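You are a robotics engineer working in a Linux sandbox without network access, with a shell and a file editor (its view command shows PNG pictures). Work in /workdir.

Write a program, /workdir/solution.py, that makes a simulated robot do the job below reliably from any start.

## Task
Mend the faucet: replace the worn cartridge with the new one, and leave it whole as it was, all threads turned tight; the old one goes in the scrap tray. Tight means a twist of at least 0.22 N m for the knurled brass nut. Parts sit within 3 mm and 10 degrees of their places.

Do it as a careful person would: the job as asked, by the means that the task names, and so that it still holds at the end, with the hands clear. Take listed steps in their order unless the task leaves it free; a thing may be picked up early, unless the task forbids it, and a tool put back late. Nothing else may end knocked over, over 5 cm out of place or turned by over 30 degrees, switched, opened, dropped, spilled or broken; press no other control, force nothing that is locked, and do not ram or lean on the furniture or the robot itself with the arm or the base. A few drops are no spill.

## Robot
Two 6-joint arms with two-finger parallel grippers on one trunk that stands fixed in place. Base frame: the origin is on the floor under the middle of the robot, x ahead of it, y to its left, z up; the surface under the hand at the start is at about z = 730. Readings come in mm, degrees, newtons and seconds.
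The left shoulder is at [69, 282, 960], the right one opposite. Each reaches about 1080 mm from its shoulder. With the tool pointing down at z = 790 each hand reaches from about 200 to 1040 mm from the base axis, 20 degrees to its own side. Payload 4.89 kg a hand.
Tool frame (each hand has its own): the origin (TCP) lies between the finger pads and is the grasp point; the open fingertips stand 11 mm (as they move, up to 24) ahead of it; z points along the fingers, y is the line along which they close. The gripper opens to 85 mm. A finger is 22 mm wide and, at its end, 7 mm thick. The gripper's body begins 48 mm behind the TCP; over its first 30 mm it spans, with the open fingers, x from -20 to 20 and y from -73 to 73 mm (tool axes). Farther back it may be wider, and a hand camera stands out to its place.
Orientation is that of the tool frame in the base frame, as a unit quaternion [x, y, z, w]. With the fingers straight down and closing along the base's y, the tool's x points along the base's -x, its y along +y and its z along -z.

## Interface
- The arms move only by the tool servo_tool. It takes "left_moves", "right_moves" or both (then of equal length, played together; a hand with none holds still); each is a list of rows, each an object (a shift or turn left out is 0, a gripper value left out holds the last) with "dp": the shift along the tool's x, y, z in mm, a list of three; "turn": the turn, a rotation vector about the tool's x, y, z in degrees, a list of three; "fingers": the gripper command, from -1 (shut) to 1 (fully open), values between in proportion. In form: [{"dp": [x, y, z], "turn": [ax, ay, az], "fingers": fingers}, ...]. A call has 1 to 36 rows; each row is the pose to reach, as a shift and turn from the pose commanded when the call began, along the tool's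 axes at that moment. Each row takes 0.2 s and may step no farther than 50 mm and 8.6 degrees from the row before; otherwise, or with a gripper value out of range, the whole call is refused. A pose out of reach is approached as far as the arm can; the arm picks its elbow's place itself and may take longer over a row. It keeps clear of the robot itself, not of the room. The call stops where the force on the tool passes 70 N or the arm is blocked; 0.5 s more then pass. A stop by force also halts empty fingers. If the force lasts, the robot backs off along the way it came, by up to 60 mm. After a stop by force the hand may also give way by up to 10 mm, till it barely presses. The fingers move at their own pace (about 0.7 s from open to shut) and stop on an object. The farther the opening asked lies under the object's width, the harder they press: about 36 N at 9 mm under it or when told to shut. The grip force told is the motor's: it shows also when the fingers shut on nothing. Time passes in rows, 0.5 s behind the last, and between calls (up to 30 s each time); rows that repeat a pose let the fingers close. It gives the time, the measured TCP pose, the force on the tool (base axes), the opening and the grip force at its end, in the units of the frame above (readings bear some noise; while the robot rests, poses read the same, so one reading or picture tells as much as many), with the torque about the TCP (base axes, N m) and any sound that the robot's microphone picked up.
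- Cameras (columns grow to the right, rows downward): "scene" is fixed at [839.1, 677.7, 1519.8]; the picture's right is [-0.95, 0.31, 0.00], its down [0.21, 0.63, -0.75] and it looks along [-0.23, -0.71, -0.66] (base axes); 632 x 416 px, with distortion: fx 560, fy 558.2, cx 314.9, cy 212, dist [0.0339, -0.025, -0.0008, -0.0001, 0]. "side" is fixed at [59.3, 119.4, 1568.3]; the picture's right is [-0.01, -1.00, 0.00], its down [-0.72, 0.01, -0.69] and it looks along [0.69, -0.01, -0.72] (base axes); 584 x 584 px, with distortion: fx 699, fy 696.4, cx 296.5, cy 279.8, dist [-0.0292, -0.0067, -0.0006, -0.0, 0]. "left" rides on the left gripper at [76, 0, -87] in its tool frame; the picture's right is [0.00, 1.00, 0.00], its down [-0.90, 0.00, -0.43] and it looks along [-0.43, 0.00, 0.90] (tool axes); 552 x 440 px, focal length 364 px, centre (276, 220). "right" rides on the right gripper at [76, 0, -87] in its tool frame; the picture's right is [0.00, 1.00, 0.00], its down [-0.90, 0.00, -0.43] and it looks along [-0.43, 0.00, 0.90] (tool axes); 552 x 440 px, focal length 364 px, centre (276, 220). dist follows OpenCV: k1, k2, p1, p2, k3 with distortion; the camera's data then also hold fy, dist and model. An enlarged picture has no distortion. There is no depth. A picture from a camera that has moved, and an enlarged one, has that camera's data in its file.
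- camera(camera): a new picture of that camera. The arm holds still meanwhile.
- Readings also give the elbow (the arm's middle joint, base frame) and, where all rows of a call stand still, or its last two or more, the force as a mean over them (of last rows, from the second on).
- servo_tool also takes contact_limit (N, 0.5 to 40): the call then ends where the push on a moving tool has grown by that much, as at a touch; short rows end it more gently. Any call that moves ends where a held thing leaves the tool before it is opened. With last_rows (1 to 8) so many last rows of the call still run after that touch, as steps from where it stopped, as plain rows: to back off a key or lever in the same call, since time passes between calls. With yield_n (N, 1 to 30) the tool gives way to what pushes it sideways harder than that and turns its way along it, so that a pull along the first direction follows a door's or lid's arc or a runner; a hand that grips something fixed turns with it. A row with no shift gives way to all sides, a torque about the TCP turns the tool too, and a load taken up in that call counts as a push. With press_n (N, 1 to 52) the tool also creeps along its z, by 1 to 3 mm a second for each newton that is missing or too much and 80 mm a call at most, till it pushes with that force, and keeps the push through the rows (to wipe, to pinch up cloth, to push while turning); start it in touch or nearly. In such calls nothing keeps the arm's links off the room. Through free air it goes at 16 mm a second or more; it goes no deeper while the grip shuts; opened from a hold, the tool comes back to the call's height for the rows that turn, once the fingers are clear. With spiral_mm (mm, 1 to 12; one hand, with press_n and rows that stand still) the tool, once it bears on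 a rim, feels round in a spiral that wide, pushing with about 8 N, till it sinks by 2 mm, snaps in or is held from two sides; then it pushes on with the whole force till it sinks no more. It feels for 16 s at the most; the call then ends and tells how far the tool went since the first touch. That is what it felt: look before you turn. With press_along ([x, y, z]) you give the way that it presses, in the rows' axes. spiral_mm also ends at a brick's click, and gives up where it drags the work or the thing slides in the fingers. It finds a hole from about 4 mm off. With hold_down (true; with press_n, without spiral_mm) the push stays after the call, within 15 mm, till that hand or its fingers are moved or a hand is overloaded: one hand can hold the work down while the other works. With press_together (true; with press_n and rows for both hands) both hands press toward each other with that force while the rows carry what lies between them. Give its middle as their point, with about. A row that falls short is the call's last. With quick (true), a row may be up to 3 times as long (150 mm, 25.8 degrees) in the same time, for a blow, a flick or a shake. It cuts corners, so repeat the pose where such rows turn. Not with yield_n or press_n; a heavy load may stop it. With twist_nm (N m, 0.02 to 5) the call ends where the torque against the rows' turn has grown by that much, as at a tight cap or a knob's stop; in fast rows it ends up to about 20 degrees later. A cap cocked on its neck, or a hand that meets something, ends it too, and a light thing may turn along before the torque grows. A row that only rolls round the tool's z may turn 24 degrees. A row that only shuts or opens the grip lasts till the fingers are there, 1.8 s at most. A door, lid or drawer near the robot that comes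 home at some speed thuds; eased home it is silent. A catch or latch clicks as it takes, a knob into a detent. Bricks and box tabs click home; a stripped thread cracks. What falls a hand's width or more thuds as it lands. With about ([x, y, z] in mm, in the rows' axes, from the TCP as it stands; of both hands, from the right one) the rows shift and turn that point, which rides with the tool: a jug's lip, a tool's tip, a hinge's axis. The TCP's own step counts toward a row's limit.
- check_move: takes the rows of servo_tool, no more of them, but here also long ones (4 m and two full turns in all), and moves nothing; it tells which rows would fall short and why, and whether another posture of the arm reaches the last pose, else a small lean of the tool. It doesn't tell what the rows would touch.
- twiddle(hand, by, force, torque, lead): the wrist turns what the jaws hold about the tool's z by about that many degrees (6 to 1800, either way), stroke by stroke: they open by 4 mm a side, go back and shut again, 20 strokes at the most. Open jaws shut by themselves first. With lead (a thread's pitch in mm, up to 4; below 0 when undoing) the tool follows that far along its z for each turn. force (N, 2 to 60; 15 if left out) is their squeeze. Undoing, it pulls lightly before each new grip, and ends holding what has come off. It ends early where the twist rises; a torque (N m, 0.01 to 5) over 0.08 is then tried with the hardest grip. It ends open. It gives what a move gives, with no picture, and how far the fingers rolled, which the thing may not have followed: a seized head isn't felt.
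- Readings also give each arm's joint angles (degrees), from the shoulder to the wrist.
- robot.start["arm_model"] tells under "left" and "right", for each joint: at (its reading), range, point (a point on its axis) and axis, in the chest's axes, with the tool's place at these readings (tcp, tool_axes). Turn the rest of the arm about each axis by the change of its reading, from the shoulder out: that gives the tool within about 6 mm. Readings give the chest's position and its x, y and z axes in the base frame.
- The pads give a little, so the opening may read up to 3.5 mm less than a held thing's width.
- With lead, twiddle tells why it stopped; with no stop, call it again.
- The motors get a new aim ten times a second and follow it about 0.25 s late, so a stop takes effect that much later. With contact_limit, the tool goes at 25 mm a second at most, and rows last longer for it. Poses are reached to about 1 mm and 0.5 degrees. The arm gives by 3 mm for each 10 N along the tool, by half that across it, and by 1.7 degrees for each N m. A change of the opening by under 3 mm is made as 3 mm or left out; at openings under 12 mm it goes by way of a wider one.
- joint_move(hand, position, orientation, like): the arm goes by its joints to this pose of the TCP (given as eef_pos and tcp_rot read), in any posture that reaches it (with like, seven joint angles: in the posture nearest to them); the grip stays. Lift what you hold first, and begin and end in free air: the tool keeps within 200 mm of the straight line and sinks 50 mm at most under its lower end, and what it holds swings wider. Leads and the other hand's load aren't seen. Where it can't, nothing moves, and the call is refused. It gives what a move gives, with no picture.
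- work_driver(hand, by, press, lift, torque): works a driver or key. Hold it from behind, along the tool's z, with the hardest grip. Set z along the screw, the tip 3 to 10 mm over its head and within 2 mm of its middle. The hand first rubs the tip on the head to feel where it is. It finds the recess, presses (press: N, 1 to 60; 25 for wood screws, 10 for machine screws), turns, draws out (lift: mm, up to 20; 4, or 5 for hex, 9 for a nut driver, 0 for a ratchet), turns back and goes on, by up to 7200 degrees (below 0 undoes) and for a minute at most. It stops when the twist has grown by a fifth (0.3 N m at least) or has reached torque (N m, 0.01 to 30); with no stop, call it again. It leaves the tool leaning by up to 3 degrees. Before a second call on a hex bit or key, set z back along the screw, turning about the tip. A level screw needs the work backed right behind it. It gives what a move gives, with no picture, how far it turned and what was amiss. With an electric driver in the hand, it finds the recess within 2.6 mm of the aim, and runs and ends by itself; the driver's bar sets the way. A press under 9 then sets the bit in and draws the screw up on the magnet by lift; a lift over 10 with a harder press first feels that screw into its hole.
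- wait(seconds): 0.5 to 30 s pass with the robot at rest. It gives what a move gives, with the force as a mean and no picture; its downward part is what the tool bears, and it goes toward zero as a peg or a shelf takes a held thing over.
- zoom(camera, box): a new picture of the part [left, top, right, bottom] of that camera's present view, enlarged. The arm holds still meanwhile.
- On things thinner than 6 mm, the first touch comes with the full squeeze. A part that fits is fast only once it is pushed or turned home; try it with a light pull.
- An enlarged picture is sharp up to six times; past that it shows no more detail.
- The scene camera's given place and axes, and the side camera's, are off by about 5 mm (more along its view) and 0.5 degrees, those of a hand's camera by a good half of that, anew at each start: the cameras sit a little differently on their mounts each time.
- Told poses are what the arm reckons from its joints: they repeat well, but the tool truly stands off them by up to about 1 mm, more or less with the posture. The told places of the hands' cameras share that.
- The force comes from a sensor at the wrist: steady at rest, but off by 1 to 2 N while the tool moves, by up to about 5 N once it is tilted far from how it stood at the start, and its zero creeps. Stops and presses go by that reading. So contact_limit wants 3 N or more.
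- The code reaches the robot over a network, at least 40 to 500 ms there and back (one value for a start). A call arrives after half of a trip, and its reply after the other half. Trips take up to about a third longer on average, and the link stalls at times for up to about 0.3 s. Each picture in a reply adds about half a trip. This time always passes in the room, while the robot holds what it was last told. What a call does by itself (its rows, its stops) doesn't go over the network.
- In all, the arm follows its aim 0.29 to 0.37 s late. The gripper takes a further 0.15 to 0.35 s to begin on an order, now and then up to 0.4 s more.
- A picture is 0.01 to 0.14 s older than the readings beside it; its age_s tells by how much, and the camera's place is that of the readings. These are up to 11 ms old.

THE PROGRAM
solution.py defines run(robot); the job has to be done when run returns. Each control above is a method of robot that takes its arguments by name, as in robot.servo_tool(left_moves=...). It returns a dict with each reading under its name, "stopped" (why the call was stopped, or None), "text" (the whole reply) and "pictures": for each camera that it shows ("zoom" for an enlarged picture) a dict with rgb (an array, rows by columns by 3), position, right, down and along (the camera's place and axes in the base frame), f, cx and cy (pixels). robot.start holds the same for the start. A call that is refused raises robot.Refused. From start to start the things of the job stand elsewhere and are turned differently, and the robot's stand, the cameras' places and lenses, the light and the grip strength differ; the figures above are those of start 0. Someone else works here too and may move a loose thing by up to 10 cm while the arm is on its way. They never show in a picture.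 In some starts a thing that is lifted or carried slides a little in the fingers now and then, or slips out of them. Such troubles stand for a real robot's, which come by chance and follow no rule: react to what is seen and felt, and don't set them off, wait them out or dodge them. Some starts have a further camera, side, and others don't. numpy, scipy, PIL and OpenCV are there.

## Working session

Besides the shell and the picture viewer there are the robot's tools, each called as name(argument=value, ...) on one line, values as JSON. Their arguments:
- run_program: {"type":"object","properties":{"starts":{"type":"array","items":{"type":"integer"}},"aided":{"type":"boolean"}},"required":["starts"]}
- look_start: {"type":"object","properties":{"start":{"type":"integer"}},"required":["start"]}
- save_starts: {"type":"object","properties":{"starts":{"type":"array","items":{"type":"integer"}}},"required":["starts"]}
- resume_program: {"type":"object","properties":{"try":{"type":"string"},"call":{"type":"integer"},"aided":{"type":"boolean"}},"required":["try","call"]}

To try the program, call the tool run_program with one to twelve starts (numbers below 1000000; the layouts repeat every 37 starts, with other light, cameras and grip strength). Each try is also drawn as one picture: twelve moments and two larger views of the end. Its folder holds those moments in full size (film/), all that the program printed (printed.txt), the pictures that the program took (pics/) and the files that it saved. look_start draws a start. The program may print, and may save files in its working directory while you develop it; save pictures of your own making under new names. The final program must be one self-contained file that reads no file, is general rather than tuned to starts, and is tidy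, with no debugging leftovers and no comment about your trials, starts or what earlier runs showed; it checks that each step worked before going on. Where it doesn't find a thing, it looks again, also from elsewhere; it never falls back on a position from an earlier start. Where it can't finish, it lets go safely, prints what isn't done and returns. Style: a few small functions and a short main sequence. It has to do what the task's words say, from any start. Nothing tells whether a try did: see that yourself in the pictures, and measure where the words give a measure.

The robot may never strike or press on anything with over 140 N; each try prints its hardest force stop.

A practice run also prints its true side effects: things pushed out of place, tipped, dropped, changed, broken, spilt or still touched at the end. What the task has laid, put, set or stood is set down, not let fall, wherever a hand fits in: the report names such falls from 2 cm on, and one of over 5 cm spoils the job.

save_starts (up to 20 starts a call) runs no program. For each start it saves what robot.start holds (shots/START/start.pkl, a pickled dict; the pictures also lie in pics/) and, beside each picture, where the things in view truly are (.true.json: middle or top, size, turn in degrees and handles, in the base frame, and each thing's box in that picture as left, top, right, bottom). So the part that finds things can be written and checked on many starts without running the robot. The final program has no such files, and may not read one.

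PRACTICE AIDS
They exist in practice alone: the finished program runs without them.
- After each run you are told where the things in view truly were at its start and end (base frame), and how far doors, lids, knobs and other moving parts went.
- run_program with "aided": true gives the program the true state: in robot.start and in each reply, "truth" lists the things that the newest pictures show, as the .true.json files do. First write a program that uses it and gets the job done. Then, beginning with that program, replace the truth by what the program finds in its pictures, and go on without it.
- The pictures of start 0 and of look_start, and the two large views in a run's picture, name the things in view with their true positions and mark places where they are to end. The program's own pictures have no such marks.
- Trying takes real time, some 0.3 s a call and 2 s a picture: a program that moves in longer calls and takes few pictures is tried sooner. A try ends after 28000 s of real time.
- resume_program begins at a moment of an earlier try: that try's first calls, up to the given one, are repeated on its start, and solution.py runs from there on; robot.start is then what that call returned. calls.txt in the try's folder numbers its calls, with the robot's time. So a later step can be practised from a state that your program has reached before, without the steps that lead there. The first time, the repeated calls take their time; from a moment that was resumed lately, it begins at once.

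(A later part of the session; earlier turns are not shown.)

```bash
cd /workdir; cat src/0_head.py src/a_geometry.py src/b1_solid.py src/b2_parts.py src/b3_vision.py
```

```text
"""Mends the faucet: takes handle and nut off, swaps the worn cartridge for the new one, and puts nut and handle back.

Things are found by fitting their shapes to the cameras' pictures. Every step is checked by sight, touch or sound;
after a mishap the part is looked for again and the step begins afresh.
"""

from collections import namedtuple
from functools import cache, partial
from itertools import product

import cv2
import numpy as np
from scipy.ndimage import maximum_filter1d
from scipy.optimize import least_squares
from scipy.spatial import ConvexHull
from scipy.spatial.transform import Rotation


class Trouble(Exception):
    """A step that could not be done."""


class Lost(Trouble):
    """A thing that could not be found."""


# ---------------------------------------------------------------- poses (4 x 4 matrices, mm and degrees)

def shift(x=0.0, y=0.0, z=0.0):
    pose = np.eye(4)
    pose[:3, 3] = x, y, z
    return pose


def turn(x=0.0, y=0.0, z=0.0):
    pose = np.eye(4)
    pose[:3, :3] = Rotation.from_rotvec([x, y, z], degrees=True).as_matrix()
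    return pose


def nudge(values):
    return shift(*values[:3]) @ turn(*values[3:])


def apply(pose, points):
    return np.asarray(points, float) @ pose[:3, :3].T + pose[:3, 3]


def rotvec(pose):
    return Rotation.from_matrix(pose[:3, :3]).as_rotvec(degrees=True)


def unit(v):
    return v / (np.linalg.norm(v, axis=-1, keepdims=True) + 1e-12)


def bearing(v):
    return np.degrees(np.arctan2(v[1], v[0]))


def tilt(pose):
    return np.degrees(np.arccos(np.clip(pose[2, 2], -1, 1)))


def wrap(angle):
    return (angle + 180) % 360 - 180


def apart(a, b):
    """The level distance between two poses."""
    return np.linalg.norm((a - b)[:2, 3])


def at_height(pose, z):
    return shift(z=z - pose[2, 3]) @ pose


def best(scored):
    return max(scored, key=lambda item: item[0], default=(0, None))


def ranked(scored):
    return sorted(scored, key=lambda item: -item[0])


inv = np.linalg.inv
DOWN = turn(x=180)


# ---------------------------------------------------------------- shapes

class Solid:
    """A convex piece of a thing, with points along its edges and over its faces."""

    def __init__(self, paint, *corners):
        corners = np.vstack(corners).astype(float)
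        hull = ConvexHull(corners)
        self.paint, self.corners = paint, corners
        self.planes = np.unique(hull.equations.round(5), axis=0)
        normals, edges = hull.equations[:, :3], []
        for face, others in enumerate(hull.neighbors):
            for k, other in enumerate(others):
                if face < other and normals[face] @ normals[other] < 0.9999:
                    a, b = corners[np.delete(hull.simplices[face], k)]
                    count = int(np.linalg.norm(b - a) / 1.5) + 1
                    edges += [(a + (b - a) * (i + 0.5) / count, unit(b - a), normals[face], normals[other])
                              for i in range(count)]
        self.edges = np.array(edges)
        triangles = corners[hull.simplices]
        areas = np.linalg.norm(np.cross(*(triangles[:, 1:] - triangles[:, :1]).swapaxes(0, 1)), axis=1)
        chance = np.random.default_rng(0)
        faces = chance.choice(len(areas), 120, p=areas / areas.sum())
        self.skin = np.einsum("nk,nkd->nd", chance.dirichlet([1, 1, 1], len(faces)), triangles[faces])
        self.dots = np.vstack([corners[::len(corners) // 40 + 1], self.skin[::3]])

    def hides(self, points, eye):
        """Which points lie behind this solid, seen from the eye."""
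        rays = eye - points
        height = (points + 0.3 * unit(rays)) @ self.planes[:, :3].T + self.planes[:, 3] + 0.01
        rate = rays @ self.planes[:, :3].T + 1e-9
        enter = np.where(rate < 0, -height / rate, 0).max(axis=1)
        leave = np.where(rate > 0, -height / rate, 1).min(axis=1)
        return np.maximum(enter, 0) < leave

    def outline(self, eye):
        """Points and directions of the creases and contours that face the eye."""
        point, _, one, two = self.edges.swapaxes(0, 1)
        facing = [np.sum(normal * (eye - point), axis=1) > 0 for normal in (one, two)]
        crease = np.sum(one * two, axis=1) < 0.9
        return self.edges[(facing[0] != facing[1]) | (crease & facing[0]), :2]


def ring(radius, z, count=48):
    angles = np.linspace(0, 2 * np.pi, count, endpoint=False)
    return np.c_[radius * np.cos(angles), radius * np.sin(angles), np.full(count, z)]


def box(xs, ys, zs):
    return np.array([(x, y, z) for x in xs for y in ys for z in zs], float)


def grid(radius, step=4):
    steps = np.arange(-(radius // step), radius // step + 1) * step
    return box(steps, steps, [0])


def both(half):
    return -half, half


def dots(solids, pose):
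    return apply(pose, np.vstack([solid.dots for solid in solids]))


def distance(points, solids, pose):
    """Roughly how far each point is from the thing; below zero inside it."""
    local = apply(inv(pose), points)
    return np.min([(local @ solid.planes[:, :3].T + solid.planes[:, 3]).max(axis=1) for solid in solids], axis=0)


def clearance(thing, others):
    """Roughly the gap between a thing and the nearest of the others, each given as (solids, pose)."""
    return min((distance(dots(*a), *b).min() for other in others for a, b in ((thing, other), (other, thing))),
               default=np.inf)


# ---------------------------------------------------------------- the things, each with its origin under its middle
# z is up; x points to the faucet's front, where the slot for the cartridge's key is.

TABLE, PLATE = 730, 18.5
CARTRIDGE_SEAT, NUT_SEAT, HANDLE_SEAT, HUB_HEIGHT = 76, 87, 116.4, 37.7


def cartridge(body, stem):
    return [Solid(body, ring(16, 0), ring(17.5, 1.5), ring(17.5, 36)),
            Solid(stem, ring(12, 36), ring(12, 48)),
            Solid(stem, box(both(4.5), both(4.5), (48, 69))),
            Solid("red", box((17, 20.5), both(3.5), (14, 35)), [(17, 0, 10), (20.5, 0, 10)])]


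NEW, WORN = cartridge("blue", "pale"), cartridge("drab", None)
NUT = [Solid("brass", ring(27, 0), ring(26.7, 28)),
       Solid(None, ring(13.4, 28), ring(13.4, 28.1)), Solid(None, ring(23.3, -0.1), ring(23.3, 0))]
HANDLE = [Solid(None, ring(24, 0), ring(24, 32.6), ring(19, 37.7)),
          Solid("pale", box([-20], both(11), (24.3, 33.2)), box([-100], both(8), (45.6, 54.5))),
          Solid(None, ring(13.5, -0.1), ring(13.5, 0)),
          Solid(None, box((5.5, 10.5), (2.5, 7.5), (37.7, 37.8))),
          Solid("red", box((5.5, 10.5), (-7.5, -2.5), (37.7, 37.8)))]
BODY = [Solid(None, box(both(54.8), both(54.8), (0, PLATE))),
        Solid(None, ring(24.8, PLATE), ring(24.8, 86)),
        Solid(None, ring(21.5, 86), ring(21.5, 101)),
        Solid(None, *[apply(shift(x, 0, z) @ turn(y=108), ring(11, 0, 16)) for x, z in ((-24, 44), (-178, 96))]),
        *[Solid("pale", ring(3.5, PLATE, 16) + corner, ring(3.5, PLATE + 1, 16) + corner)
          for corner in box(both(43.3), both(43.3), [0])]]
TRAY = [Solid("red", box(both(55), both(55), (0, 4))),
        *[Solid("red", apply(turn(z=a), box((55, 57), both(52), [0])), apply(turn(z=a), box((57, 60), both(55), [30])))
          for a in (0, 90, 180, 270)]]
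SHELF = [Solid(None, box((-240, -500), (-700, 260), (98, 115))), Solid(None, box((-255, -315), (205, 255), (0, 98)))]
LEAFLET = Solid(None, box((-240, -500), both(260), [115]), box((-320, -500), both(260), [410]))
BREAKERS = Solid(None, box((-135, 235), (-285, -500), (0, 70)))
SPOUT_TIP = Solid(None, ring(11, 100, 16) + (-182, 0, 0), ring(11, 72, 16) + (-190, 0, 0))
KEEP_OUT = [*SHELF, LEAFLET, BREAKERS, SPOUT_TIP]
BARE_TOP = Solid(None, box((-240, 210), (-285, 235), both(500)))


def raised(solids, z):
    return [Solid(solid.paint, solid.corners + (0, 0, z)) for solid in solids]


FAUCET = BODY + raised(NUT, NUT_SEAT) + raised(HANDLE, HANDLE_SEAT)


@cache
def gripper(gap):
    """The two fingers, their links, the gripper's body and its camera, in the tool frame."""
    tip, half = np.interp(gap, (10, 54, 85), (24, 19.5, 11)), gap / 2
    finger = np.vstack([box(both(11), (half, half + 8), [tip]), box(both(11), (half, half + 18), [tip - 38])])
    link = np.vstack([box(both(14), (half + 2, half + 30), [tip - 38]), box(both(20), (12, 62 + gap / 8), [-70])])
    return [*[Solid(None, piece * (1, side, 1)) for piece in (finger, link) for side in (1, -1)],
            Solid(None, box(both(20), both(40), [-48]), ring(40, -90, 12), ring(40, -200, 12)),
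            Solid(None, box((-55, 97), both(16), (-82, -115)))]


# ---------------------------------------------------------------- seeing

def ramp(value, low, high):
    return np.clip((value - low) / (high - low), 0, 1)


def sample(image, pixels):
    u, v = pixels.reshape(-1, pixels.shape[-2], 2).astype("f4").transpose(2, 0, 1)
    return cv2.remap(image, u, v, cv2.INTER_LINEAR).reshape(pixels.shape[:-1] + image.shape[2:])


def paints(smooth):
    """How much each pixel looks like each paint, from 0 to 1."""
    warm, green = -np.diff(np.log(smooth + 8)).transpose(2, 0, 1)
    red, blue = ramp(warm - 0.6 * green, 0.2, 0.35), ramp(-warm - green, 0.05, 0.35)
    pale = ramp(np.median(warm + green) - warm - green, 0.04, 0.16) * ramp(smooth[..., 1], 50, 80) * (1 - blue)
    return {"red": red, "blue": blue, "brass": ramp(green - 0.5 * warm, 0.25, 0.4), "pale": pale,
            "drab": (1 - red) * (1 - blue)}


class View:
    """A picture with its camera, as maps of edges and paints. `screens` are the known things, as (solids, pose)."""

    def __init__(self, picture, mount=np.eye(4), screens=()):
        rgb, self.f, self.screens = picture["rgb"], picture["f"], list(screens)
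        self.centre = np.array([picture["cx"], picture["cy"]]) - 0.5
        if "dist" in picture:
            lens, plain = (np.array([[self.f, 0, self.centre[0]], [0, fy, self.centre[1]], [0, 0, 1]])
                           for fy in (picture["fy"], self.f))
            rgb = cv2.undistort(rgb, lens, np.array(picture["dist"]), None, plain)
        self.size = np.array(rgb.shape[1::-1])
        self.pose = np.eye(4)
        self.pose[:3] = np.column_stack([picture[key] for key in ("right", "down", "along", "position")])
        self.pose = self.pose @ mount
        smooth = cv2.GaussianBlur(rgb.astype("f4"), (0, 0), 0.9)
        self.paints = paints(smooth)
        dy, dx = self.slopes = np.gradient(np.log(smooth + 30), axis=(0, 1))
        spin = np.dstack([np.sum(dx * dx - dy * dy, axis=2), np.sum(2 * dx * dy, axis=2)])
        self.grain = spin / (np.sum(dx * dx + dy * dy, axis=2, keepdims=True) + 0.025 ** 2)
        self.unclaimed = np.ones(rgb.shape[:2], "f4")
        for solids, pose in self.screens:
            points, pixels, _ = self.edges(solids, pose, 3000)
            for pixel, scale in zip(pixels.round().astype(int), self.scale(apply(pose, points))):
                cv2.circle(self.unclaimed, pixel.tolist(), int(1.5 * scale + 1.5), 0, -1)

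    def project(self, points, mount=np.eye(4)):
        local = apply(inv(self.pose @ mount), points)
        return self.centre + self.f * local[..., :2] / np.maximum(local[..., 2:], 1)

    def scale(self, points):
        """Pixels to the millimetre at these points."""
        return self.f / np.maximum(apply(inv(self.pose), points)[..., 2], 50)

    def ground(self, pixels, z):
        rays = np.insert((pixels - self.centre) / self.f, 2, 1, axis=-1) @ self.pose[:3, :3].T
        return self.pose[:3, 3] + rays * (z - self.pose[2, 3]) / np.minimum(rays[..., 2:], -0.01)

    def shows(self, points, solids, pose):
        """Which points of a thing at this pose are in the picture and not hidden."""
        points = apply(pose, points)
        pixels = self.project(points)
        seen = np.all((pixels > 3) & (pixels < self.size - 4), axis=1)
        for pieces, place in [(solids, pose), *self.screens]:
            local, eye = apply(inv(place), points), apply(inv(place), self.pose[:3, 3])
            for piece in pieces:
                seen[seen] = ~piece.hides(local[seen], eye)
        return seen

    def edges(self, solids, pose, most):
        """Points on the thing's visible edges, their pixels, and the edges' normals in the picture."""
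        edges = np.vstack([solid.outline(apply(inv(pose), self.pose[:3, 3])) for solid in solids])
        edges = edges[::len(edges) // most + 1]
        points, ways = edges[self.shows(edges[:, 0], solids, pose)].swapaxes(0, 1)
        pixels = self.project(apply(pose, points))
        return points, pixels, unit(self.project(apply(pose, points + 0.1 * ways)) - pixels)[:, ::-1] * (1, -1)

    def patches(self, solids, pose):
        """Each of the thing's paints that shows enough of itself, with the visible points that bear it."""
        for paint in self.paints:
            skin = [solid.skin for solid in solids if solid.paint == paint]
            if skin:
                skin = np.vstack(skin)[::len(skin)]
                patch = apply(pose, skin[self.shows(skin, solids, pose)])
                if len(patch) > 5 and np.linalg.det(np.cov(self.project(patch).T / self.scale(patch))) > 2.5:
                    yield paint, patch

    def scores(self, solids, poses, slides):
        """For each pose and each slide of it, roughly how well the thing matches the picture there."""
        blur = max(2.2 * self.scale(poses[0][:3, 3]), 1)
        lines, stripes = (cv2.GaussianBlur(self.grain * self.unclaimed[..., None], (0, 0), k * blur) for k in (1, 3))
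        grain = (lines - 0.8 * stripes) * 1.4 * max(blur / 1.5, 1) ** 0.5
        scores = np.zeros((len(poses), len(slides)))
        for pose, score in zip(poses, scores):
            points, _, normals = self.edges(solids, pose, 200)
            if len(points) > 15:
                spin = np.c_[normals[:, 0] ** 2 - normals[:, 1] ** 2, 2 * normals[:, 0] * normals[:, 1]]
                score += np.sum(sample(grain, self.project(apply(pose, points) + slides[:, None])) * spin, axis=(1, 2))
                score /= len(points) + 20
                for paint, patch in self.patches(solids, pose):
                    share = sample(self.paints[paint], self.project(patch + slides[:, None])).mean(axis=1)
                    score += (0.5 if paint == "brass" else 0.2) * (share - 0.4)
        return scores

    def blobs(self, paint, height, least, most):
        """Places, at that height over the table, of the patches of this paint that have so many square millimetres."""
        _, _, stats, middles = cv2.connectedComponentsWithStats((self.paints[paint] > 0.5).astype("u1"))
        places = self.ground(middles[1:], TABLE + height)
        areas = stats[1:, 4] / self.scale(places) ** 2
        return list(places[(least < areas) & (areas < most)])

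    def news(self, before):
        """Places with edges that neither the known things nor an earlier picture explain, as (amount, place)."""
        places = self.ground(np.indices(self.size).T, TABLE + 20)
        old = cv2.dilate(np.linalg.norm(before.grain, axis=2), np.ones((5, 5)))
        new = np.linalg.norm(self.grain, axis=2) * self.unclaimed - 1 + sample(1 - old, before.project(places))
        amounts = cv2.GaussianBlur(ramp(new, 0.3, 0.6), (0, 0), 14)
        for _ in range(3):
            peak = np.unravel_index(amounts.argmax(), amounts.shape)
            yield amounts[peak], places[peak]
            amounts[np.linalg.norm(places - places[peak], axis=2) < 60] = 0


def search(solids, poses, views, slides=np.zeros((1, 3))):
    """These poses, each slid to where it matches the pictures best, as (score, pose), best first."""
    scores = sum(view.scores(solids, poses, slides) for view in views)
    return ranked((score.max(), shift(*slides[score.argmax()]) @ pose) for pose, score in zip(poses, scores))


def matches(solids, pose, view, reach):
    """Pairs points on the thing's edges with the picture's best edge within `reach` millimetres, if there is one."""
    points, pixels, normals = view.edges(solids, pose, 600)
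    if not len(points):
        return points, pixels, normals, np.zeros(0, bool)
    steps = np.linspace(-1, 1, 21)
    line = pixels[:, None] + normals[:, None] * steps[:, None] * max(reach * view.scale(apply(pose, points[0])), 1.8)
    dy, dx = (sample(slope, line) for slope in view.slopes)
    nx, ny = normals.T[:, :, None, None]
    across, along = np.linalg.norm([nx * dx + ny * dy, ny * dx - nx * dy], axis=3)
    peak = np.pad((across[:, 1:-1] >= across[:, :-2]) & (across[:, 1:-1] > across[:, 2:]), ((0, 0), (1, 1)))
    worth = np.sqrt(across) * (1 - 0.5 * steps ** 2) * (peak & (across > 0.012) & (across > 1.7 * along))
    return points, line[np.arange(len(line)), worth.argmax(axis=1)], normals, worth.max(axis=1) > 0


def refine(solids, pose, views, play, axes=np.eye(4), mount_play=(0,) * 6, reaches=(4, 2.5, 1.5, 1, 0.7)):
    """Fits the thing's edges to the pictures; returns its pose and the correction of the camera's mount.

    `play` is how far it may shift along the axes, turn about them, and spin about its own axis.
    """
    play = np.r_[play, mount_play]
    free, values, mounted = play > 0, np.zeros(13), np.eye(4)
    frame = axes.copy()
    frame[:3, 3] = apply(pose, (0, 0, 20))

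    def unpack(x):
        values[free] = x * play[free]
        return frame @ nudge(values[:6]) @ inv(frame) @ pose @ turn(z=values[6]), nudge(values[7:])

    def errors(x):
        fitted, mount = unpack(x)
        misses = np.concatenate([
            np.sum((view.project(apply(fitted, points), inv(mounted) @ mount) - pixels) * normals, axis=1)[met]
            / max(view.scale(pose[:3, 3]) * reach / 3, 0.6)
            for view, (points, pixels, normals, met) in zip(views, pairs)])
        return np.r_[x, np.sign(misses) * np.sqrt(np.log1p(misses ** 2))]

    x = np.zeros(free.sum())
    for reach in reaches:
        pairs = [matches(solids, unpack(x)[0], view, reach) for view in views]
        x = least_squares(errors, x, max_nfev=5).x
        for view in views:
            view.pose = view.pose @ inv(mounted) @ unpack(x)[1]
        mounted = unpack(x)[1]
    return unpack(x)


def likeness(solids, pose, views):
    """From 0 to 1, how well the pictures bear out the thing at this pose."""
    met, painted = [], {}
    for view in views:
        _, pixels, _, found = matches(solids, pose, view, 0.8)
        met += list(found[view.unclaimed[tuple(pixels.clip(0, view.size - 1).astype(int).T[::-1])] > 0])
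        for paint, patch in view.patches(solids, pose):
            painted.setdefault(paint, []).extend(sample(view.paints[paint], view.project(patch)))
    shares = [min(np.mean(values) / (0.8 if paint == "drab" else 0.35), 1) ** 2 for paint, values in painted.items()]
    return sum(met) / (len(met) + 20) * np.exp(np.mean(np.log(0.15 + 0.85 * np.array(shares or [0.7]))))
```

```bash
cd /workdir; cat src/c_hand.py src/d_bench.py
```

```text
# ---------------------------------------------------------------- one arm

TRAVEL, ALOFT = TABLE + 238, TABLE + 470


def above(tool, height=TRAVEL):
    """The tool drawn back along its fingers to the height at which it travels."""
    return tool @ shift(z=(height - tool[2, 3]) / tool[2, 2])


def between(start, end):
    """Poses that lead from start to end, each within one row of servo_tool from the last."""
    step = np.r_[(inv(start) @ end)[:3, 3], rotvec(inv(start) @ end)]
    count = int(max(np.linalg.norm(step[:3]) / 48, np.linalg.norm(step[3:]) / 8)) + 1
    return [start @ nudge(step * (k + 1) / count) for k in range(count)]


class Hand:
    """An arm with its gripper. It keeps the commanded pose, from which servo_tool counts its rows."""

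    def __init__(self, robot, side):
        self.robot, self.side, self.told = robot, side, robot.start
        self.base = np.add(robot.start["chest position"], robot.start["arm_model"][side]["point"][0])
        self.aim, self.opening, self.heard, self.mount = self.pose, 85, "", np.eye(4)

    def reading(self, name):
        return np.array(self.told[f"{self.side}_{name}"])

    @property
    def pose(self):
        pose = shift(*self.reading("eef_pos"))
        pose[:3, :3] = Rotation.from_quat(self.reading("tcp_rot")).as_matrix()
        return pose

    @property
    def gap(self):
        return float(self.reading("finger_gap"))

    def posture(self, pose):
        """For a tool pose: the reach to spare, the wrist's roll, the arm's bearing, and balls round the wrist."""
        side = 1 if self.side == "left" else -1
        wrist = pose[:3, 3] - 242 * pose[:3, 2]
        radius = np.linalg.norm((wrist - self.base)[:2])
        azimuth = bearing(wrist - self.base) + side * np.degrees(np.arcsin(134 / max(radius, 135)))
        out, across = turn(z=azimuth)[:3, :2].T
        link = unit(np.cross(pose[:3, 2], across))
        inner = wrist - 100 * link
        outer = inner + 127 * side * across
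        spare = min(817 - np.hypot((inner - self.base) @ out, inner[2] - self.base[2]), radius - 300)
        roll = bearing([-link @ pose[:3, 0], -link @ pose[:3, 1]])
        return spare, roll, azimuth, np.c_[[wrist, inner, outer], [75, 70, 70]]

    def reaches(self, pose):
        spare, roll = self.posture(pose)[:2]
        return spare > 12 and abs(roll) < 165

    def keeps_off(self, tool, gap, things, margin=2):
        balls = self.posture(tool)[3]
        return (dots(gripper(gap), tool)[:, 2].min() > TABLE + 1 and clearance((gripper(gap), tool), things) > margin
                and all((distance(balls[:, :3], *thing) > balls[:, 3]).all() for thing in things))

    def gets_in(self, tool, gap, things):
        """Whether it has room all the way along the fingers, from the height of travel down to this pose."""
        way = [tool @ shift(z=-back) for back in (0, 20, 45, 80)] + [above(tool)]
        return all(map(self.reaches, way)) and all(self.keeps_off(step, gap, things) for step in way)

    def rolled(self, pose, roll):
        """The pose turned about the fingers so that the wrist has this roll."""
        return pose @ turn(z=self.posture(pose)[1] - roll)

    def path(self, goal, step):
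        """Poses along the straight line to the goal; the wrist turns the way that keeps it off its end stop."""
        ends = []
        for pose in (self.aim, goal):
            axis = np.cross([0, 0, -1], pose[:3, 2])
            lean = unit(axis) * np.degrees(np.arctan2(np.linalg.norm(axis), -pose[2, 2]))
            yaw = bearing((turn(*-lean) @ pose)[:, 0])
            _, roll, azimuth, _ = self.posture(pose)
            middle = azimuth + 180 + roll
            ends.append(np.r_[pose[:3, 3], lean, middle + wrap(yaw - middle)])
        change = ends[1] - ends[0]
        length, angle = np.linalg.norm(change[:3]), np.linalg.norm(change[3:6]) + abs(change[6])
        count = int(1.5 * max(length / step, angle / 7.8)) + 1
        ease = np.arange(1, count + 1) / count
        places = ends[0] + np.outer(ease ** 2 * (3 - 2 * ease), change)
        return [shift(*p[:3]) @ turn(*p[3:6]) @ turn(z=p[6]) @ DOWN for p in places]

    def send(self, rows, **options):
        """One servo_tool call. Returns why it stopped early, or None."""
        self.told = self.robot.servo_tool(**{f"{self.side}_moves": rows}, **options)
        self.heard += self.told["text"].partition("heard:")[2]
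        short = "out of reach" if "out of reach" in self.told["text"] else None
        stopped = self.told["stopped"] or short
        if stopped or "press_n" in options:
            self.aim = self.pose
        else:
            self.aim = self.aim @ shift(*rows[-1].get("dp", [])) @ turn(*rows[-1].get("turn", []))
        return stopped

    def follow(self, way, **options):
        poses = [pose for start, end in zip([self.aim] + way, way) for pose in between(start, end)]
        for first in range(0, len(poses), 22):
            steps = [inv(self.aim) @ pose for pose in poses[first:first + 22]]
            stopped = self.send([{"dp": s[:3, 3].tolist(), "turn": rotvec(s).tolist()} for s in steps], **options)
            if stopped:
                return stopped

    def go(self, goal, step=40, way=None):
        """A move through free air, straight or through the poses of this way."""
        stopped = self.follow(way or self.path(goal, step))
        if stopped:
            raise Trouble(f"a move was stopped: {stopped}")
        error = inv(self.aim) @ self.pose
        self.aim = self.aim @ shift(*error[:3, 3] / 2) @ turn(*rotvec(error) / 2)

    def draw_back(self, height=TRAVEL):
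        """Goes back along the fingers to this height, or as far as the arm reaches."""
        if self.aim[2, 3] < height:
            self.follow([pose for pose in self.path(above(self.aim, height), 40) if self.posture(pose)[0] > 0])

    def go_aloft(self, pose):
        """Goes high over the bench, as near to this place as the arm reaches there."""
        way = (pose[:3, 3] - self.base) * (1, 1, 0)
        place = shift(*self.base + unit(way) * np.clip(np.linalg.norm(way), 350, 700))
        self.go(self.rolled(at_height(place, ALOFT) @ DOWN, 0))

    def stand_by(self):
        self.draw_back(TABLE + 350)
        self.go_aloft(self.aim)
        self.go_aloft(shift(*self.base) @ shift(x=350))

    def settle(self, goal):
        """A move through free air that ends as close to the goal as the joints' friction lets it."""
        for _ in range(4):
            self.go(goal)
            error = inv(goal) @ self.pose
            if np.linalg.norm(error[:3, 3]) < 0.6 and np.linalg.norm(rotvec(error)) < 0.6:
                return

    def feel(self, drop, limit=5):
        """Goes straight down until it touches, by `drop` at the most. Returns whether it touched."""
        depths = np.linspace(0, drop, int(abs(drop) / 3) + 2)[1:]
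        return bool(self.follow([shift(z=-d) @ self.aim for d in depths], contact_limit=limit))

    def roll(self, angle, advance=0.0, step=20, **options):
        parts = np.linspace(0, 1, int(abs(angle) / step) + 2)[1:]
        return self.send([{"dp": [0, 0, advance * k], "turn": [0, 0, angle * k]} for k in parts], **options)

    def shut(self, gap=0):
        self.send([{"fingers": gap / 42.5 - 1}])

    def open(self, gap=None):
        """Opens the fingers to this gap, or as far as they were opened last."""
        self.opening = min(gap or self.opening, 85)
        self.shut(self.opening)


# ---------------------------------------------------------------- the loose parts

ALL_ROUND = range(0, 360, 15)
SURE, CERTAIN = 0.5, 0.72
Grip = namedtuple("Grip", "pose width makeshift hand", defaults=[None])


def grips(frame, ahead, width, yaws, pitches, makeshift=False):
    """Grips that pinch the frame's origin, `ahead` of the TCP; at pitch 0 they come down the frame's z axis."""
    return [Grip(frame @ turn(z=yaw) @ turn(y=pitch) @ DOWN @ shift(z=-ahead), width, makeshift)
            for pitch in pitches for yaw in yaws]


def lean(tool):
    return 180 - tilt(tool)


class Part:
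    """A thing's shape, the patch of paint that gives it away, how it may be held and lie, and where it is.

    `lies` maps each tilt at which it stays lying to the spins about its axis that go with it, or to None for any.
    """

    def __init__(self, name, solids, mark, seat=None, holds=(), lies=()):
        self.name, self.solids, self.mark, self.seat, self.holds = name, solids, mark, seat, holds
        corners = np.vstack([solid.corners for solid in solids])
        self.centre, self.size = corners.min(axis=0) + np.ptp(corners, axis=0) / 2, 45 + np.ptp(corners, axis=0).max()
        self.lies, self.pose, self.grip = {0: [0], **dict(lies)}, None, None

    def middle(self, pose=None):
        return apply(self.pose if pose is None else pose, self.centre)

    def bottom(self, pose=None):
        pose = self.pose if pose is None else pose
        return min(apply(pose, solid.corners)[:, 2].min() for solid in self.solids[:2])

    def on_faucet(self, pose=None):
        return self.bottom(pose) > TABLE + 50

    @cache
    def laid(self, angle, spin=0):
        """Its pose when it touches the plane z = 0 at this tilt, with its middle over the origin."""
        pose = turn(y=angle) @ turn(z=spin)
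        return shift(*-self.middle(pose)[:2], -self.bottom(pose)) @ pose

    def rests(self, angle, any_spin=ALL_ROUND):
        return [self.laid(angle, spin) for spin in self.lies.get(angle) or any_spin]

    def polish(self, pose, views):
        """Fits the part to the pictures from this pose, and again from its best spin: (likeness, pose)."""
        play = (8, 8, 6, 8, 8, 10, 10) if len(views) > 1 else (8, 8, 3, 0, 0, 10, 0)
        pose = refine(self.solids, pose, views, play)[0]
        _, spun = search(self.solids, [pose @ turn(z=spin) for spin in range(0, 360, 10)], views)[0]
        fits = pose, refine(self.solids, spun, views, play)[0]
        return best((likeness(self.solids, fit, views), fit) for fit in fits)

    def fit(self, points, views, rests, radius=24):
        """The best match of the part, in one of these rests near one of these points: (likeness, pose)."""
        found = []
        for view, point, rest in product(views, points, rests):
            poses = [shift(*point) @ turn(z=yaw) @ rest for yaw in range(0, 360, 12)]
            for score, pose in search(self.solids, poses, [view], grid(radius))[:2]:
                if len(views) > 1:
                    middle = self.middle(pose)
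                    depths = np.outer(range(-12, 40, 3), unit(view.pose[:3, 3] - middle))
                    swung = [shift(*middle) @ turn(z=yaw) @ shift(*-middle) @ pose for yaw in (-4, 0, 4)]
                    score, pose = search(self.solids, swung, views, (depths[:, None] + grid(2, 2)).reshape(-1, 3))[0]
                if self.on_faucet(pose) or clearance((self.solids, pose), view.screens) > -6:
                    found.append((score, pose))
        return best(self.polish(pose, views) for _, pose in ranked(found)[:4 * len(views)])

    def spot(self, places, view):
        """The same for the part standing on the table, in one picture."""
        return self.fit([np.r_[place[:2], TABLE] for place in places], [view], [np.eye(4)])

    def seek(self, points, views, spins=(0,)):
        """The same for any way that it may lie: its usual rests and, if they half fit, propped ones at these spins."""
        usual = [rest for angle in self.lies for rest in self.rests(angle, [0])]
        result = self.fit(points, views, usual, self.size / 3)
        if self.seat and 0.2 < result[0] < 0.8:
            propped = [self.laid(angle, spin) for angle in range(20, 180, 20) for spin in spins]
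            result = best([result, self.fit(points[:1], views, propped, self.size / 3)])
        return result


def loose_parts():
    square, slanted, crosswise = range(0, 360, 90), (25, 45, 70, 90, 110, 135, 155, 180), turn(x=90)
    cartridge_holds = (grips(shift(z=62), 13, 9, square, [0]) + grips(shift(z=64), 16, 9, square, (10, -10, 20, -20))
                       + grips(shift(z=19), 14, 35, ALL_ROUND, slanted[:6])
                       + grips(shift(z=34.5) @ crosswise, 8, 69, (0, 180), ALL_ROUND, makeshift=True))
    nut_holds = (grips(shift(z=14), 10, 54, ALL_ROUND, [0]) + grips(shift(z=14), 14, 54, ALL_ROUND, slanted)
                 + grips(shift(z=14) @ crosswise, -2, 28, (0, 180), ALL_ROUND))
    handle_holds = (grips(shift(z=14), 8, 48, (0, 180), [0]) + grips(shift(z=9), 14, 48, ALL_ROUND, slanted[2:])
                    + grips(shift(z=20), 14, 48, ALL_ROUND, (0, *slanted), makeshift=True)
                    + grips(shift(z=19) @ crosswise, 10, 38, (0, 180), ALL_ROUND))
    return (Part("scrap tray", TRAY, ("red", 12, 3000, 25000)),
            Part("new cartridge", NEW, ("blue", 25, 150, 2500), CARTRIDGE_SEAT, cartridge_holds, {90: None}),
            Part("worn cartridge", WORN, ("red", 25, 8, 250), CARTRIDGE_SEAT, cartridge_holds, {90: None}),
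            Part("nut", NUT, ("brass", 20, 300, 5000), NUT_SEAT, nut_holds, {90: None, 180: None}),
            Part("handle", HANDLE, ("blue", 38, 8, 70), HANDLE_SEAT, handle_holds, {90: (99, -99), 172: [0]}))


# ---------------------------------------------------------------- the bench: what is known of it, and looking at it

MOUNT_PLAY = (4, 4, 4, 0.4, 0.4, 0.4)


def upright(pose):
    return shift(*apply(pose, (0, 0, 25))[:2], TABLE) @ turn(z=bearing(pose[:, 0]))


def settled(pose):
    """The pose with the small errors taken out that a thing standing on the table cannot have."""
    return upright(pose) if tilt(pose) < 6 and abs(pose[2, 3] - TABLE) < 3 else pose


class Bench:
    """The main hand does the work; the helper only fetches what has got out of its reach. `hand` is the one in use."""

    def __init__(self, robot):
        self.robot, self.hand, self.main, self.helper, self.faucet = robot, None, None, None, None
        self.before, self.misses = [], []
        self.hands = {side: Hand(robot, side) for side in ("left", "right")}
        self.lenses = {camera: View(picture) for camera, picture in robot.start["pictures"].items()}
        self.riders = {side: inv(hand.pose) @ self.lenses[side].pose for side, hand in self.hands.items()}
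        self.parts = self.tray, self.new, self.worn, self.nut, self.handle = loose_parts()

    def things(self, without=None):
        """All that is known to stand on the bench, as (solids, pose)."""
        standing = [part for part in self.parts if part is not without and part.pose is not None and not part.grip]
        return [(KEEP_OUT, self.faucet), (BODY, self.faucet)] + [(part.solids, part.pose) for part in standing]

    def missed(self, tool):
        """How often a grip or a push from about this pose has come to nothing."""
        return sum(apart(tool, miss) < 20 and np.linalg.norm(rotvec(inv(miss) @ tool)) < 30 for miss in self.misses)

    def use(self, hand):
        """Changes hands if need be. Pictures of the faucet tell how the helper's camera sits on it."""
        if hand is not self.hand:
            self.hand.stand_by()
            self.hand = hand
            hand.go_aloft(self.faucet)
            views = self.look(None, apply(self.faucet, (0, 0, 40)), 200, (60, -60)) if hand is self.helper else []
            if views:
                _, fine = refine(BODY, self.faucet, views, (0,) * 7, mount_play=MOUNT_PLAY, reaches=(9, 6, 4, 2, 1))
                hand.mount = hand.mount @ fine
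                note('helper', Part('faucet', FAUCET, None), likeness(BODY, self.faucet, views), self.faucet, hand.mount)

    def picture(self, camera, point=None, size=0, screens=()):
        """A new picture; with a size, enlarged to so many millimetres round the point."""
        lens, mount, screens = self.lenses[camera], np.eye(4), list(screens)
        if camera in self.hands:
            hand, mount = self.hands[camera], self.hands[camera].mount
            lens.pose = hand.pose @ self.riders[camera] @ mount
            screens.append((gripper(round(hand.gap))[:4], hand.pose))
        if not size:
            return View(self.robot.camera(camera=camera)["pictures"][camera], mount, screens)
        half = lens.size / 2 * np.clip(size * lens.scale(point) / lens.size[1], 1 / 6, 1)
        middle = np.clip(lens.project(point), half, lens.size - half)
        corners = [int(round(value)) for value in (*middle - half, *middle + half)]
        return View(self.robot.zoom(camera=camera, box=corners)["pictures"]["zoom"], mount, screens)

    def look(self, part, point, size, rolls, height=TRAVEL):
        """Pictures for seeking the part, from over the point, with the wrist at about these rolls."""
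        hand, things, views = self.hand, self.things(), []
        outward = shift(*point) @ turn(z=bearing(point - hand.base))
        for roll in rolls:
            tools = (above(hand.rolled(outward @ turn(y=-angle) @ DOWN, roll + more), height)
                     for angle in (0, 10, 20, -15, 30, 45) for more in (0, -30, 30, -60, 60))
            tool = next((tool for tool in tools if hand.reaches(tool) and hand.keeps_off(tool, 85, things)), None)
            if tool is not None:
                hand.go(tool)
                views.append(self.picture(hand.side, point, size, self.things(part)))
        return views

    def survey(self, part=None):
        """Pictures of the whole bench from high over the faucet."""
        return self.look(part, apply(self.faucet, (0, 0, 0)), 0, (135, 45, -45, -135), TABLE + 350)

    def leads(self, part):
        """Where the part may be: its last place, patches of its paint, changes on the bench, the faucet."""
        places = [] if part.pose is None else [part.middle()]
        yield from places
        views = self.survey(part)
        news = [place for _, place in ranked(item for pair in zip(views, self.before) for item in View.news(*pair))]
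        blobs = [place for view in views for place in view.blobs(*part.mark)
                 if all(distance([place], *thing) > 12 for thing in self.things(part))]
        for place in blobs + news[:4] + [self.faucet[:3, 3]] + news[4:9]:
            pose = shift(*place)
            if apart(pose, self.faucet) < 420 and all(apart(pose, shift(*old)) > 25 for old in places):
                places.append(place)
                yield place

    def examine(self, part, place, side, spins):
        """Looks for the part at this place, with the wrist rolled by `side` to either side: (likeness, pose)."""
        away = apart(shift(*place), self.faucet)
        levels = [part.seat + 8] if away < 25 and part.seat else [0, PLATE] if away < 110 else [0]
        points = [np.r_[place[:2], TABLE + level] for level in levels]
        rolls = (side, -side) if self.hand.posture(self.hand.pose)[1] > 0 else (-side, side)
        result = part.seek(points, self.look(part, points[0] + (0, 0, 25), part.size + 60, rolls), spins)
        note('find', part, *result)
        return result

    def sightings(self, part):
        """The best match at each lead; then, from other sides and more thoroughly, at the likeliest places again."""
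        found = []
        for place in self.leads(part):
            found.append(self.examine(part, place, 60, [0]))
            yield found[-1]
        for score, pose in ranked(found)[:3]:
            if score > 0.2:
                found.append(self.examine(part, part.middle(pose), 110, ALL_ROUND[::2]))
                yield found[-1]

    def find(self, part):
        """Looks till the part is plainly seen, or else goes by a fair likeness."""
        self.use(self.main)
        found = []
        for score, pose in self.sightings(part):
            found.append((score + 0.2 * (part is self.tray), pose))
            if found[-1][0] > CERTAIN:
                break
        score, pose = best(found)
        if score < 0.62:
            raise Lost(f"the {part.name} is nowhere to be seen")
        part.pose = settled(pose)

    def confirm(self, part, play=(3, 3, 0, 0, 0, 4, 0)):
        """Whether the part is where it is thought to be, by a picture from where the hand stands; corrects its pose."""
        view = self.picture(self.hand.side, part.middle(), part.size, self.things(part))
        pose = refine(part.solids, part.pose, [view], play)[0]
        there = likeness(part.solids, pose, [view]) > SURE
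        note('confirm', part, likeness(part.solids, pose, [view]), pose)
        if there:
            part.pose = pose
        return there

    def keep_track(self, part):
        part.pose = settled(part.pose)
        if tilt(part.pose) > 6 or self.hand is self.helper or not self.confirm(part):
            self.find(part)

    def glance(self, held):
        """Takes note of the loose things that show in a picture from here; returns whether any has moved."""
        carried = held.solids, self.hand.pose @ inv(held.grip.pose)
        view = self.picture(self.hand.side, screens=[carried, (BODY, self.faucet)])
        moved = False
        for part in self.parts:
            if part is not held and not part.on_faucet():
                near = [place for place in view.blobs(*part.mark) if apart(shift(*place), part.pose) < 150]
                score, pose = part.spot(near, view)
                note('glance', part, score, pose)
                if score > SURE + 0.1 and apart(pose, part.pose) > 8:
                    part.pose, moved = settled(pose), True
        return moved

    def measure(self, part):
        """Sees how the part sits in the fingers; returns whether that could be made out."""
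        tool = self.hand.pose
        part.pose = tool @ inv(part.grip.pose)
        view = self.picture(self.hand.side, apply(part.pose, (0, 0, 24)), 85)
        slides = [shift(z=z) for z in range(0, 21, 5)] + [shift(5, 0, 3), shift(-5, 0, 3), turn(y=12), turn(y=-12)]
        fits = [refine(part.solids, tool @ slide @ inv(part.grip.pose), [view], (5, 0.6, 5, 0.6, 8, 0, 0), tool)[0]
                for slide in slides]
        score, pose = best((likeness(part.solids, pose, [view]), pose) for pose in fits)
        note('measure', part, score, pose, inv(tool) @ pose @ part.grip.pose)
        if score > SURE:
            part.pose, part.grip = pose, part.grip._replace(pose=inv(pose) @ tool)
        return score > SURE


# ---------------------------------------------------------------- getting ready

def spot_faucet(bench):
    """Rough poses for the faucet: brass in the pictures gives the places to try, enlarged pictures decide."""
    whole = Part("faucet", FAUCET, ("brass", 100, 150, 6000))
    fixed = [camera for camera in bench.lenses if camera not in bench.hands]
    views = bench.lenses.values()
    for _ in range(3):
        fits = [whole.spot([blob], view) for view in views
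                for blob in view.blobs(*whole.mark) if np.linalg.norm(blob[:2]) < 1300]
        for _, pose in ranked(item for item in fits if item[0] > 0.15)[:5]:
            closer = [bench.picture(camera, apply(pose, (0, 0, 80)), 380) for camera in fixed]
            score, pose = best(whole.spot([pose[:3, 3]], view) for view in closer)
            note('spot', whole, score, pose)
            if score > 0.42:
                yield at_height(pose, TABLE)
        for hand in bench.hands.values():
            hand.stand_by()
        views = [bench.picture(camera) for camera in bench.lenses]


def choose_hand(bench):
    """Takes the arm that reaches the faucet and the loose things best, and gets the other out of the way."""
    view = bench.picture("scene", bench.faucet[:3, 3], 520, [(FAUCET, bench.faucet)])
    for part in (bench.new, bench.tray):
        near = [blob for blob in view.blobs(*part.mark) if apart(shift(*blob), bench.faucet) < 300]
        score, pose = part.spot(near, view)
        note('choose', part, score, pose)
        part.pose = at_height(pose, TABLE) if score > 0.3 else None

    def spare(hand):
        places = [(bench.faucet, 0)] + [(part.pose, 90) for part in (bench.new, bench.tray) if part.pose is not None]
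        return min(hand.posture(above(pose @ DOWN))[0] + by_leaning for pose, by_leaning in places)

    bench.helper, bench.main = sorted(bench.hands.values(), key=spare)
    bench.hand = bench.helper
    bench.main.draw_back(ALOFT)
    bench.use(bench.main)


def measure_faucet(bench):
    """Measures the faucet from four sides, and with it how the camera sits on the hand; returns whether it could."""
    hand, faucet, views, poses = bench.hand, bench.faucet, [], []
    for roll, height, aside in ((-135, 1000, 40), (-45, 935, 0), (45, 1000, -40), (135, 935, 0)):
        tool = hand.rolled(at_height(faucet, height) @ DOWN, roll)
        hand.go(tool @ shift(y=aside) if hand.reaches(tool @ shift(y=aside)) else above(tool))
        view = bench.picture(hand.side, apply(faucet, (0, 0, 130)), 140)
        found = search(FAUCET, [faucet @ turn(z=yaw) for yaw in range(-14, 15, 2)], [view], grid(28))[:3]
        fits = [refine(FAUCET, pose, [view], (8, 8, 3, 0, 0, 6, 0))[0] for _, pose in found]
        score, pose = best((likeness(FAUCET, pose, [view]), pose) for pose in fits)
        if score < 0.3:
            return False
        faucet, views, poses = at_height(pose, TABLE), views + [view], poses + [pose]
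    faucet[:2, 3] = np.mean(poses, axis=0)[:2, 3]
    rough = shift(*np.mean([(faucet - pose)[:3, 3] @ view.pose[:3, :3] for pose, view in zip(poses, views)], axis=0))
    for view in views:
        view.pose = view.pose @ rough
    faucet, fine = refine(FAUCET, faucet, views, (10, 10, 0, 0, 0, 10, 0), mount_play=MOUNT_PLAY)
    note('faucet', Part('faucet', FAUCET, None), likeness(FAUCET, faucet, views), faucet, rough @ fine)
    if likeness(FAUCET, faucet, views) < SURE:
        return False
    bench.faucet, hand.mount = faucet, rough @ fine
    return True


def get_ready(bench):
    for bench.faucet in spot_faucet(bench):
        choose_hand(bench)
        if measure_faucet(bench):
            break
    else:
        raise Lost("the faucet is nowhere to be seen")
    for part in (bench.worn, bench.nut, bench.handle):
        part.pose = bench.faucet @ shift(z=part.seat)
    bench.before = bench.survey()
    bench.find(bench.new)
    bench.find(bench.tray)
```

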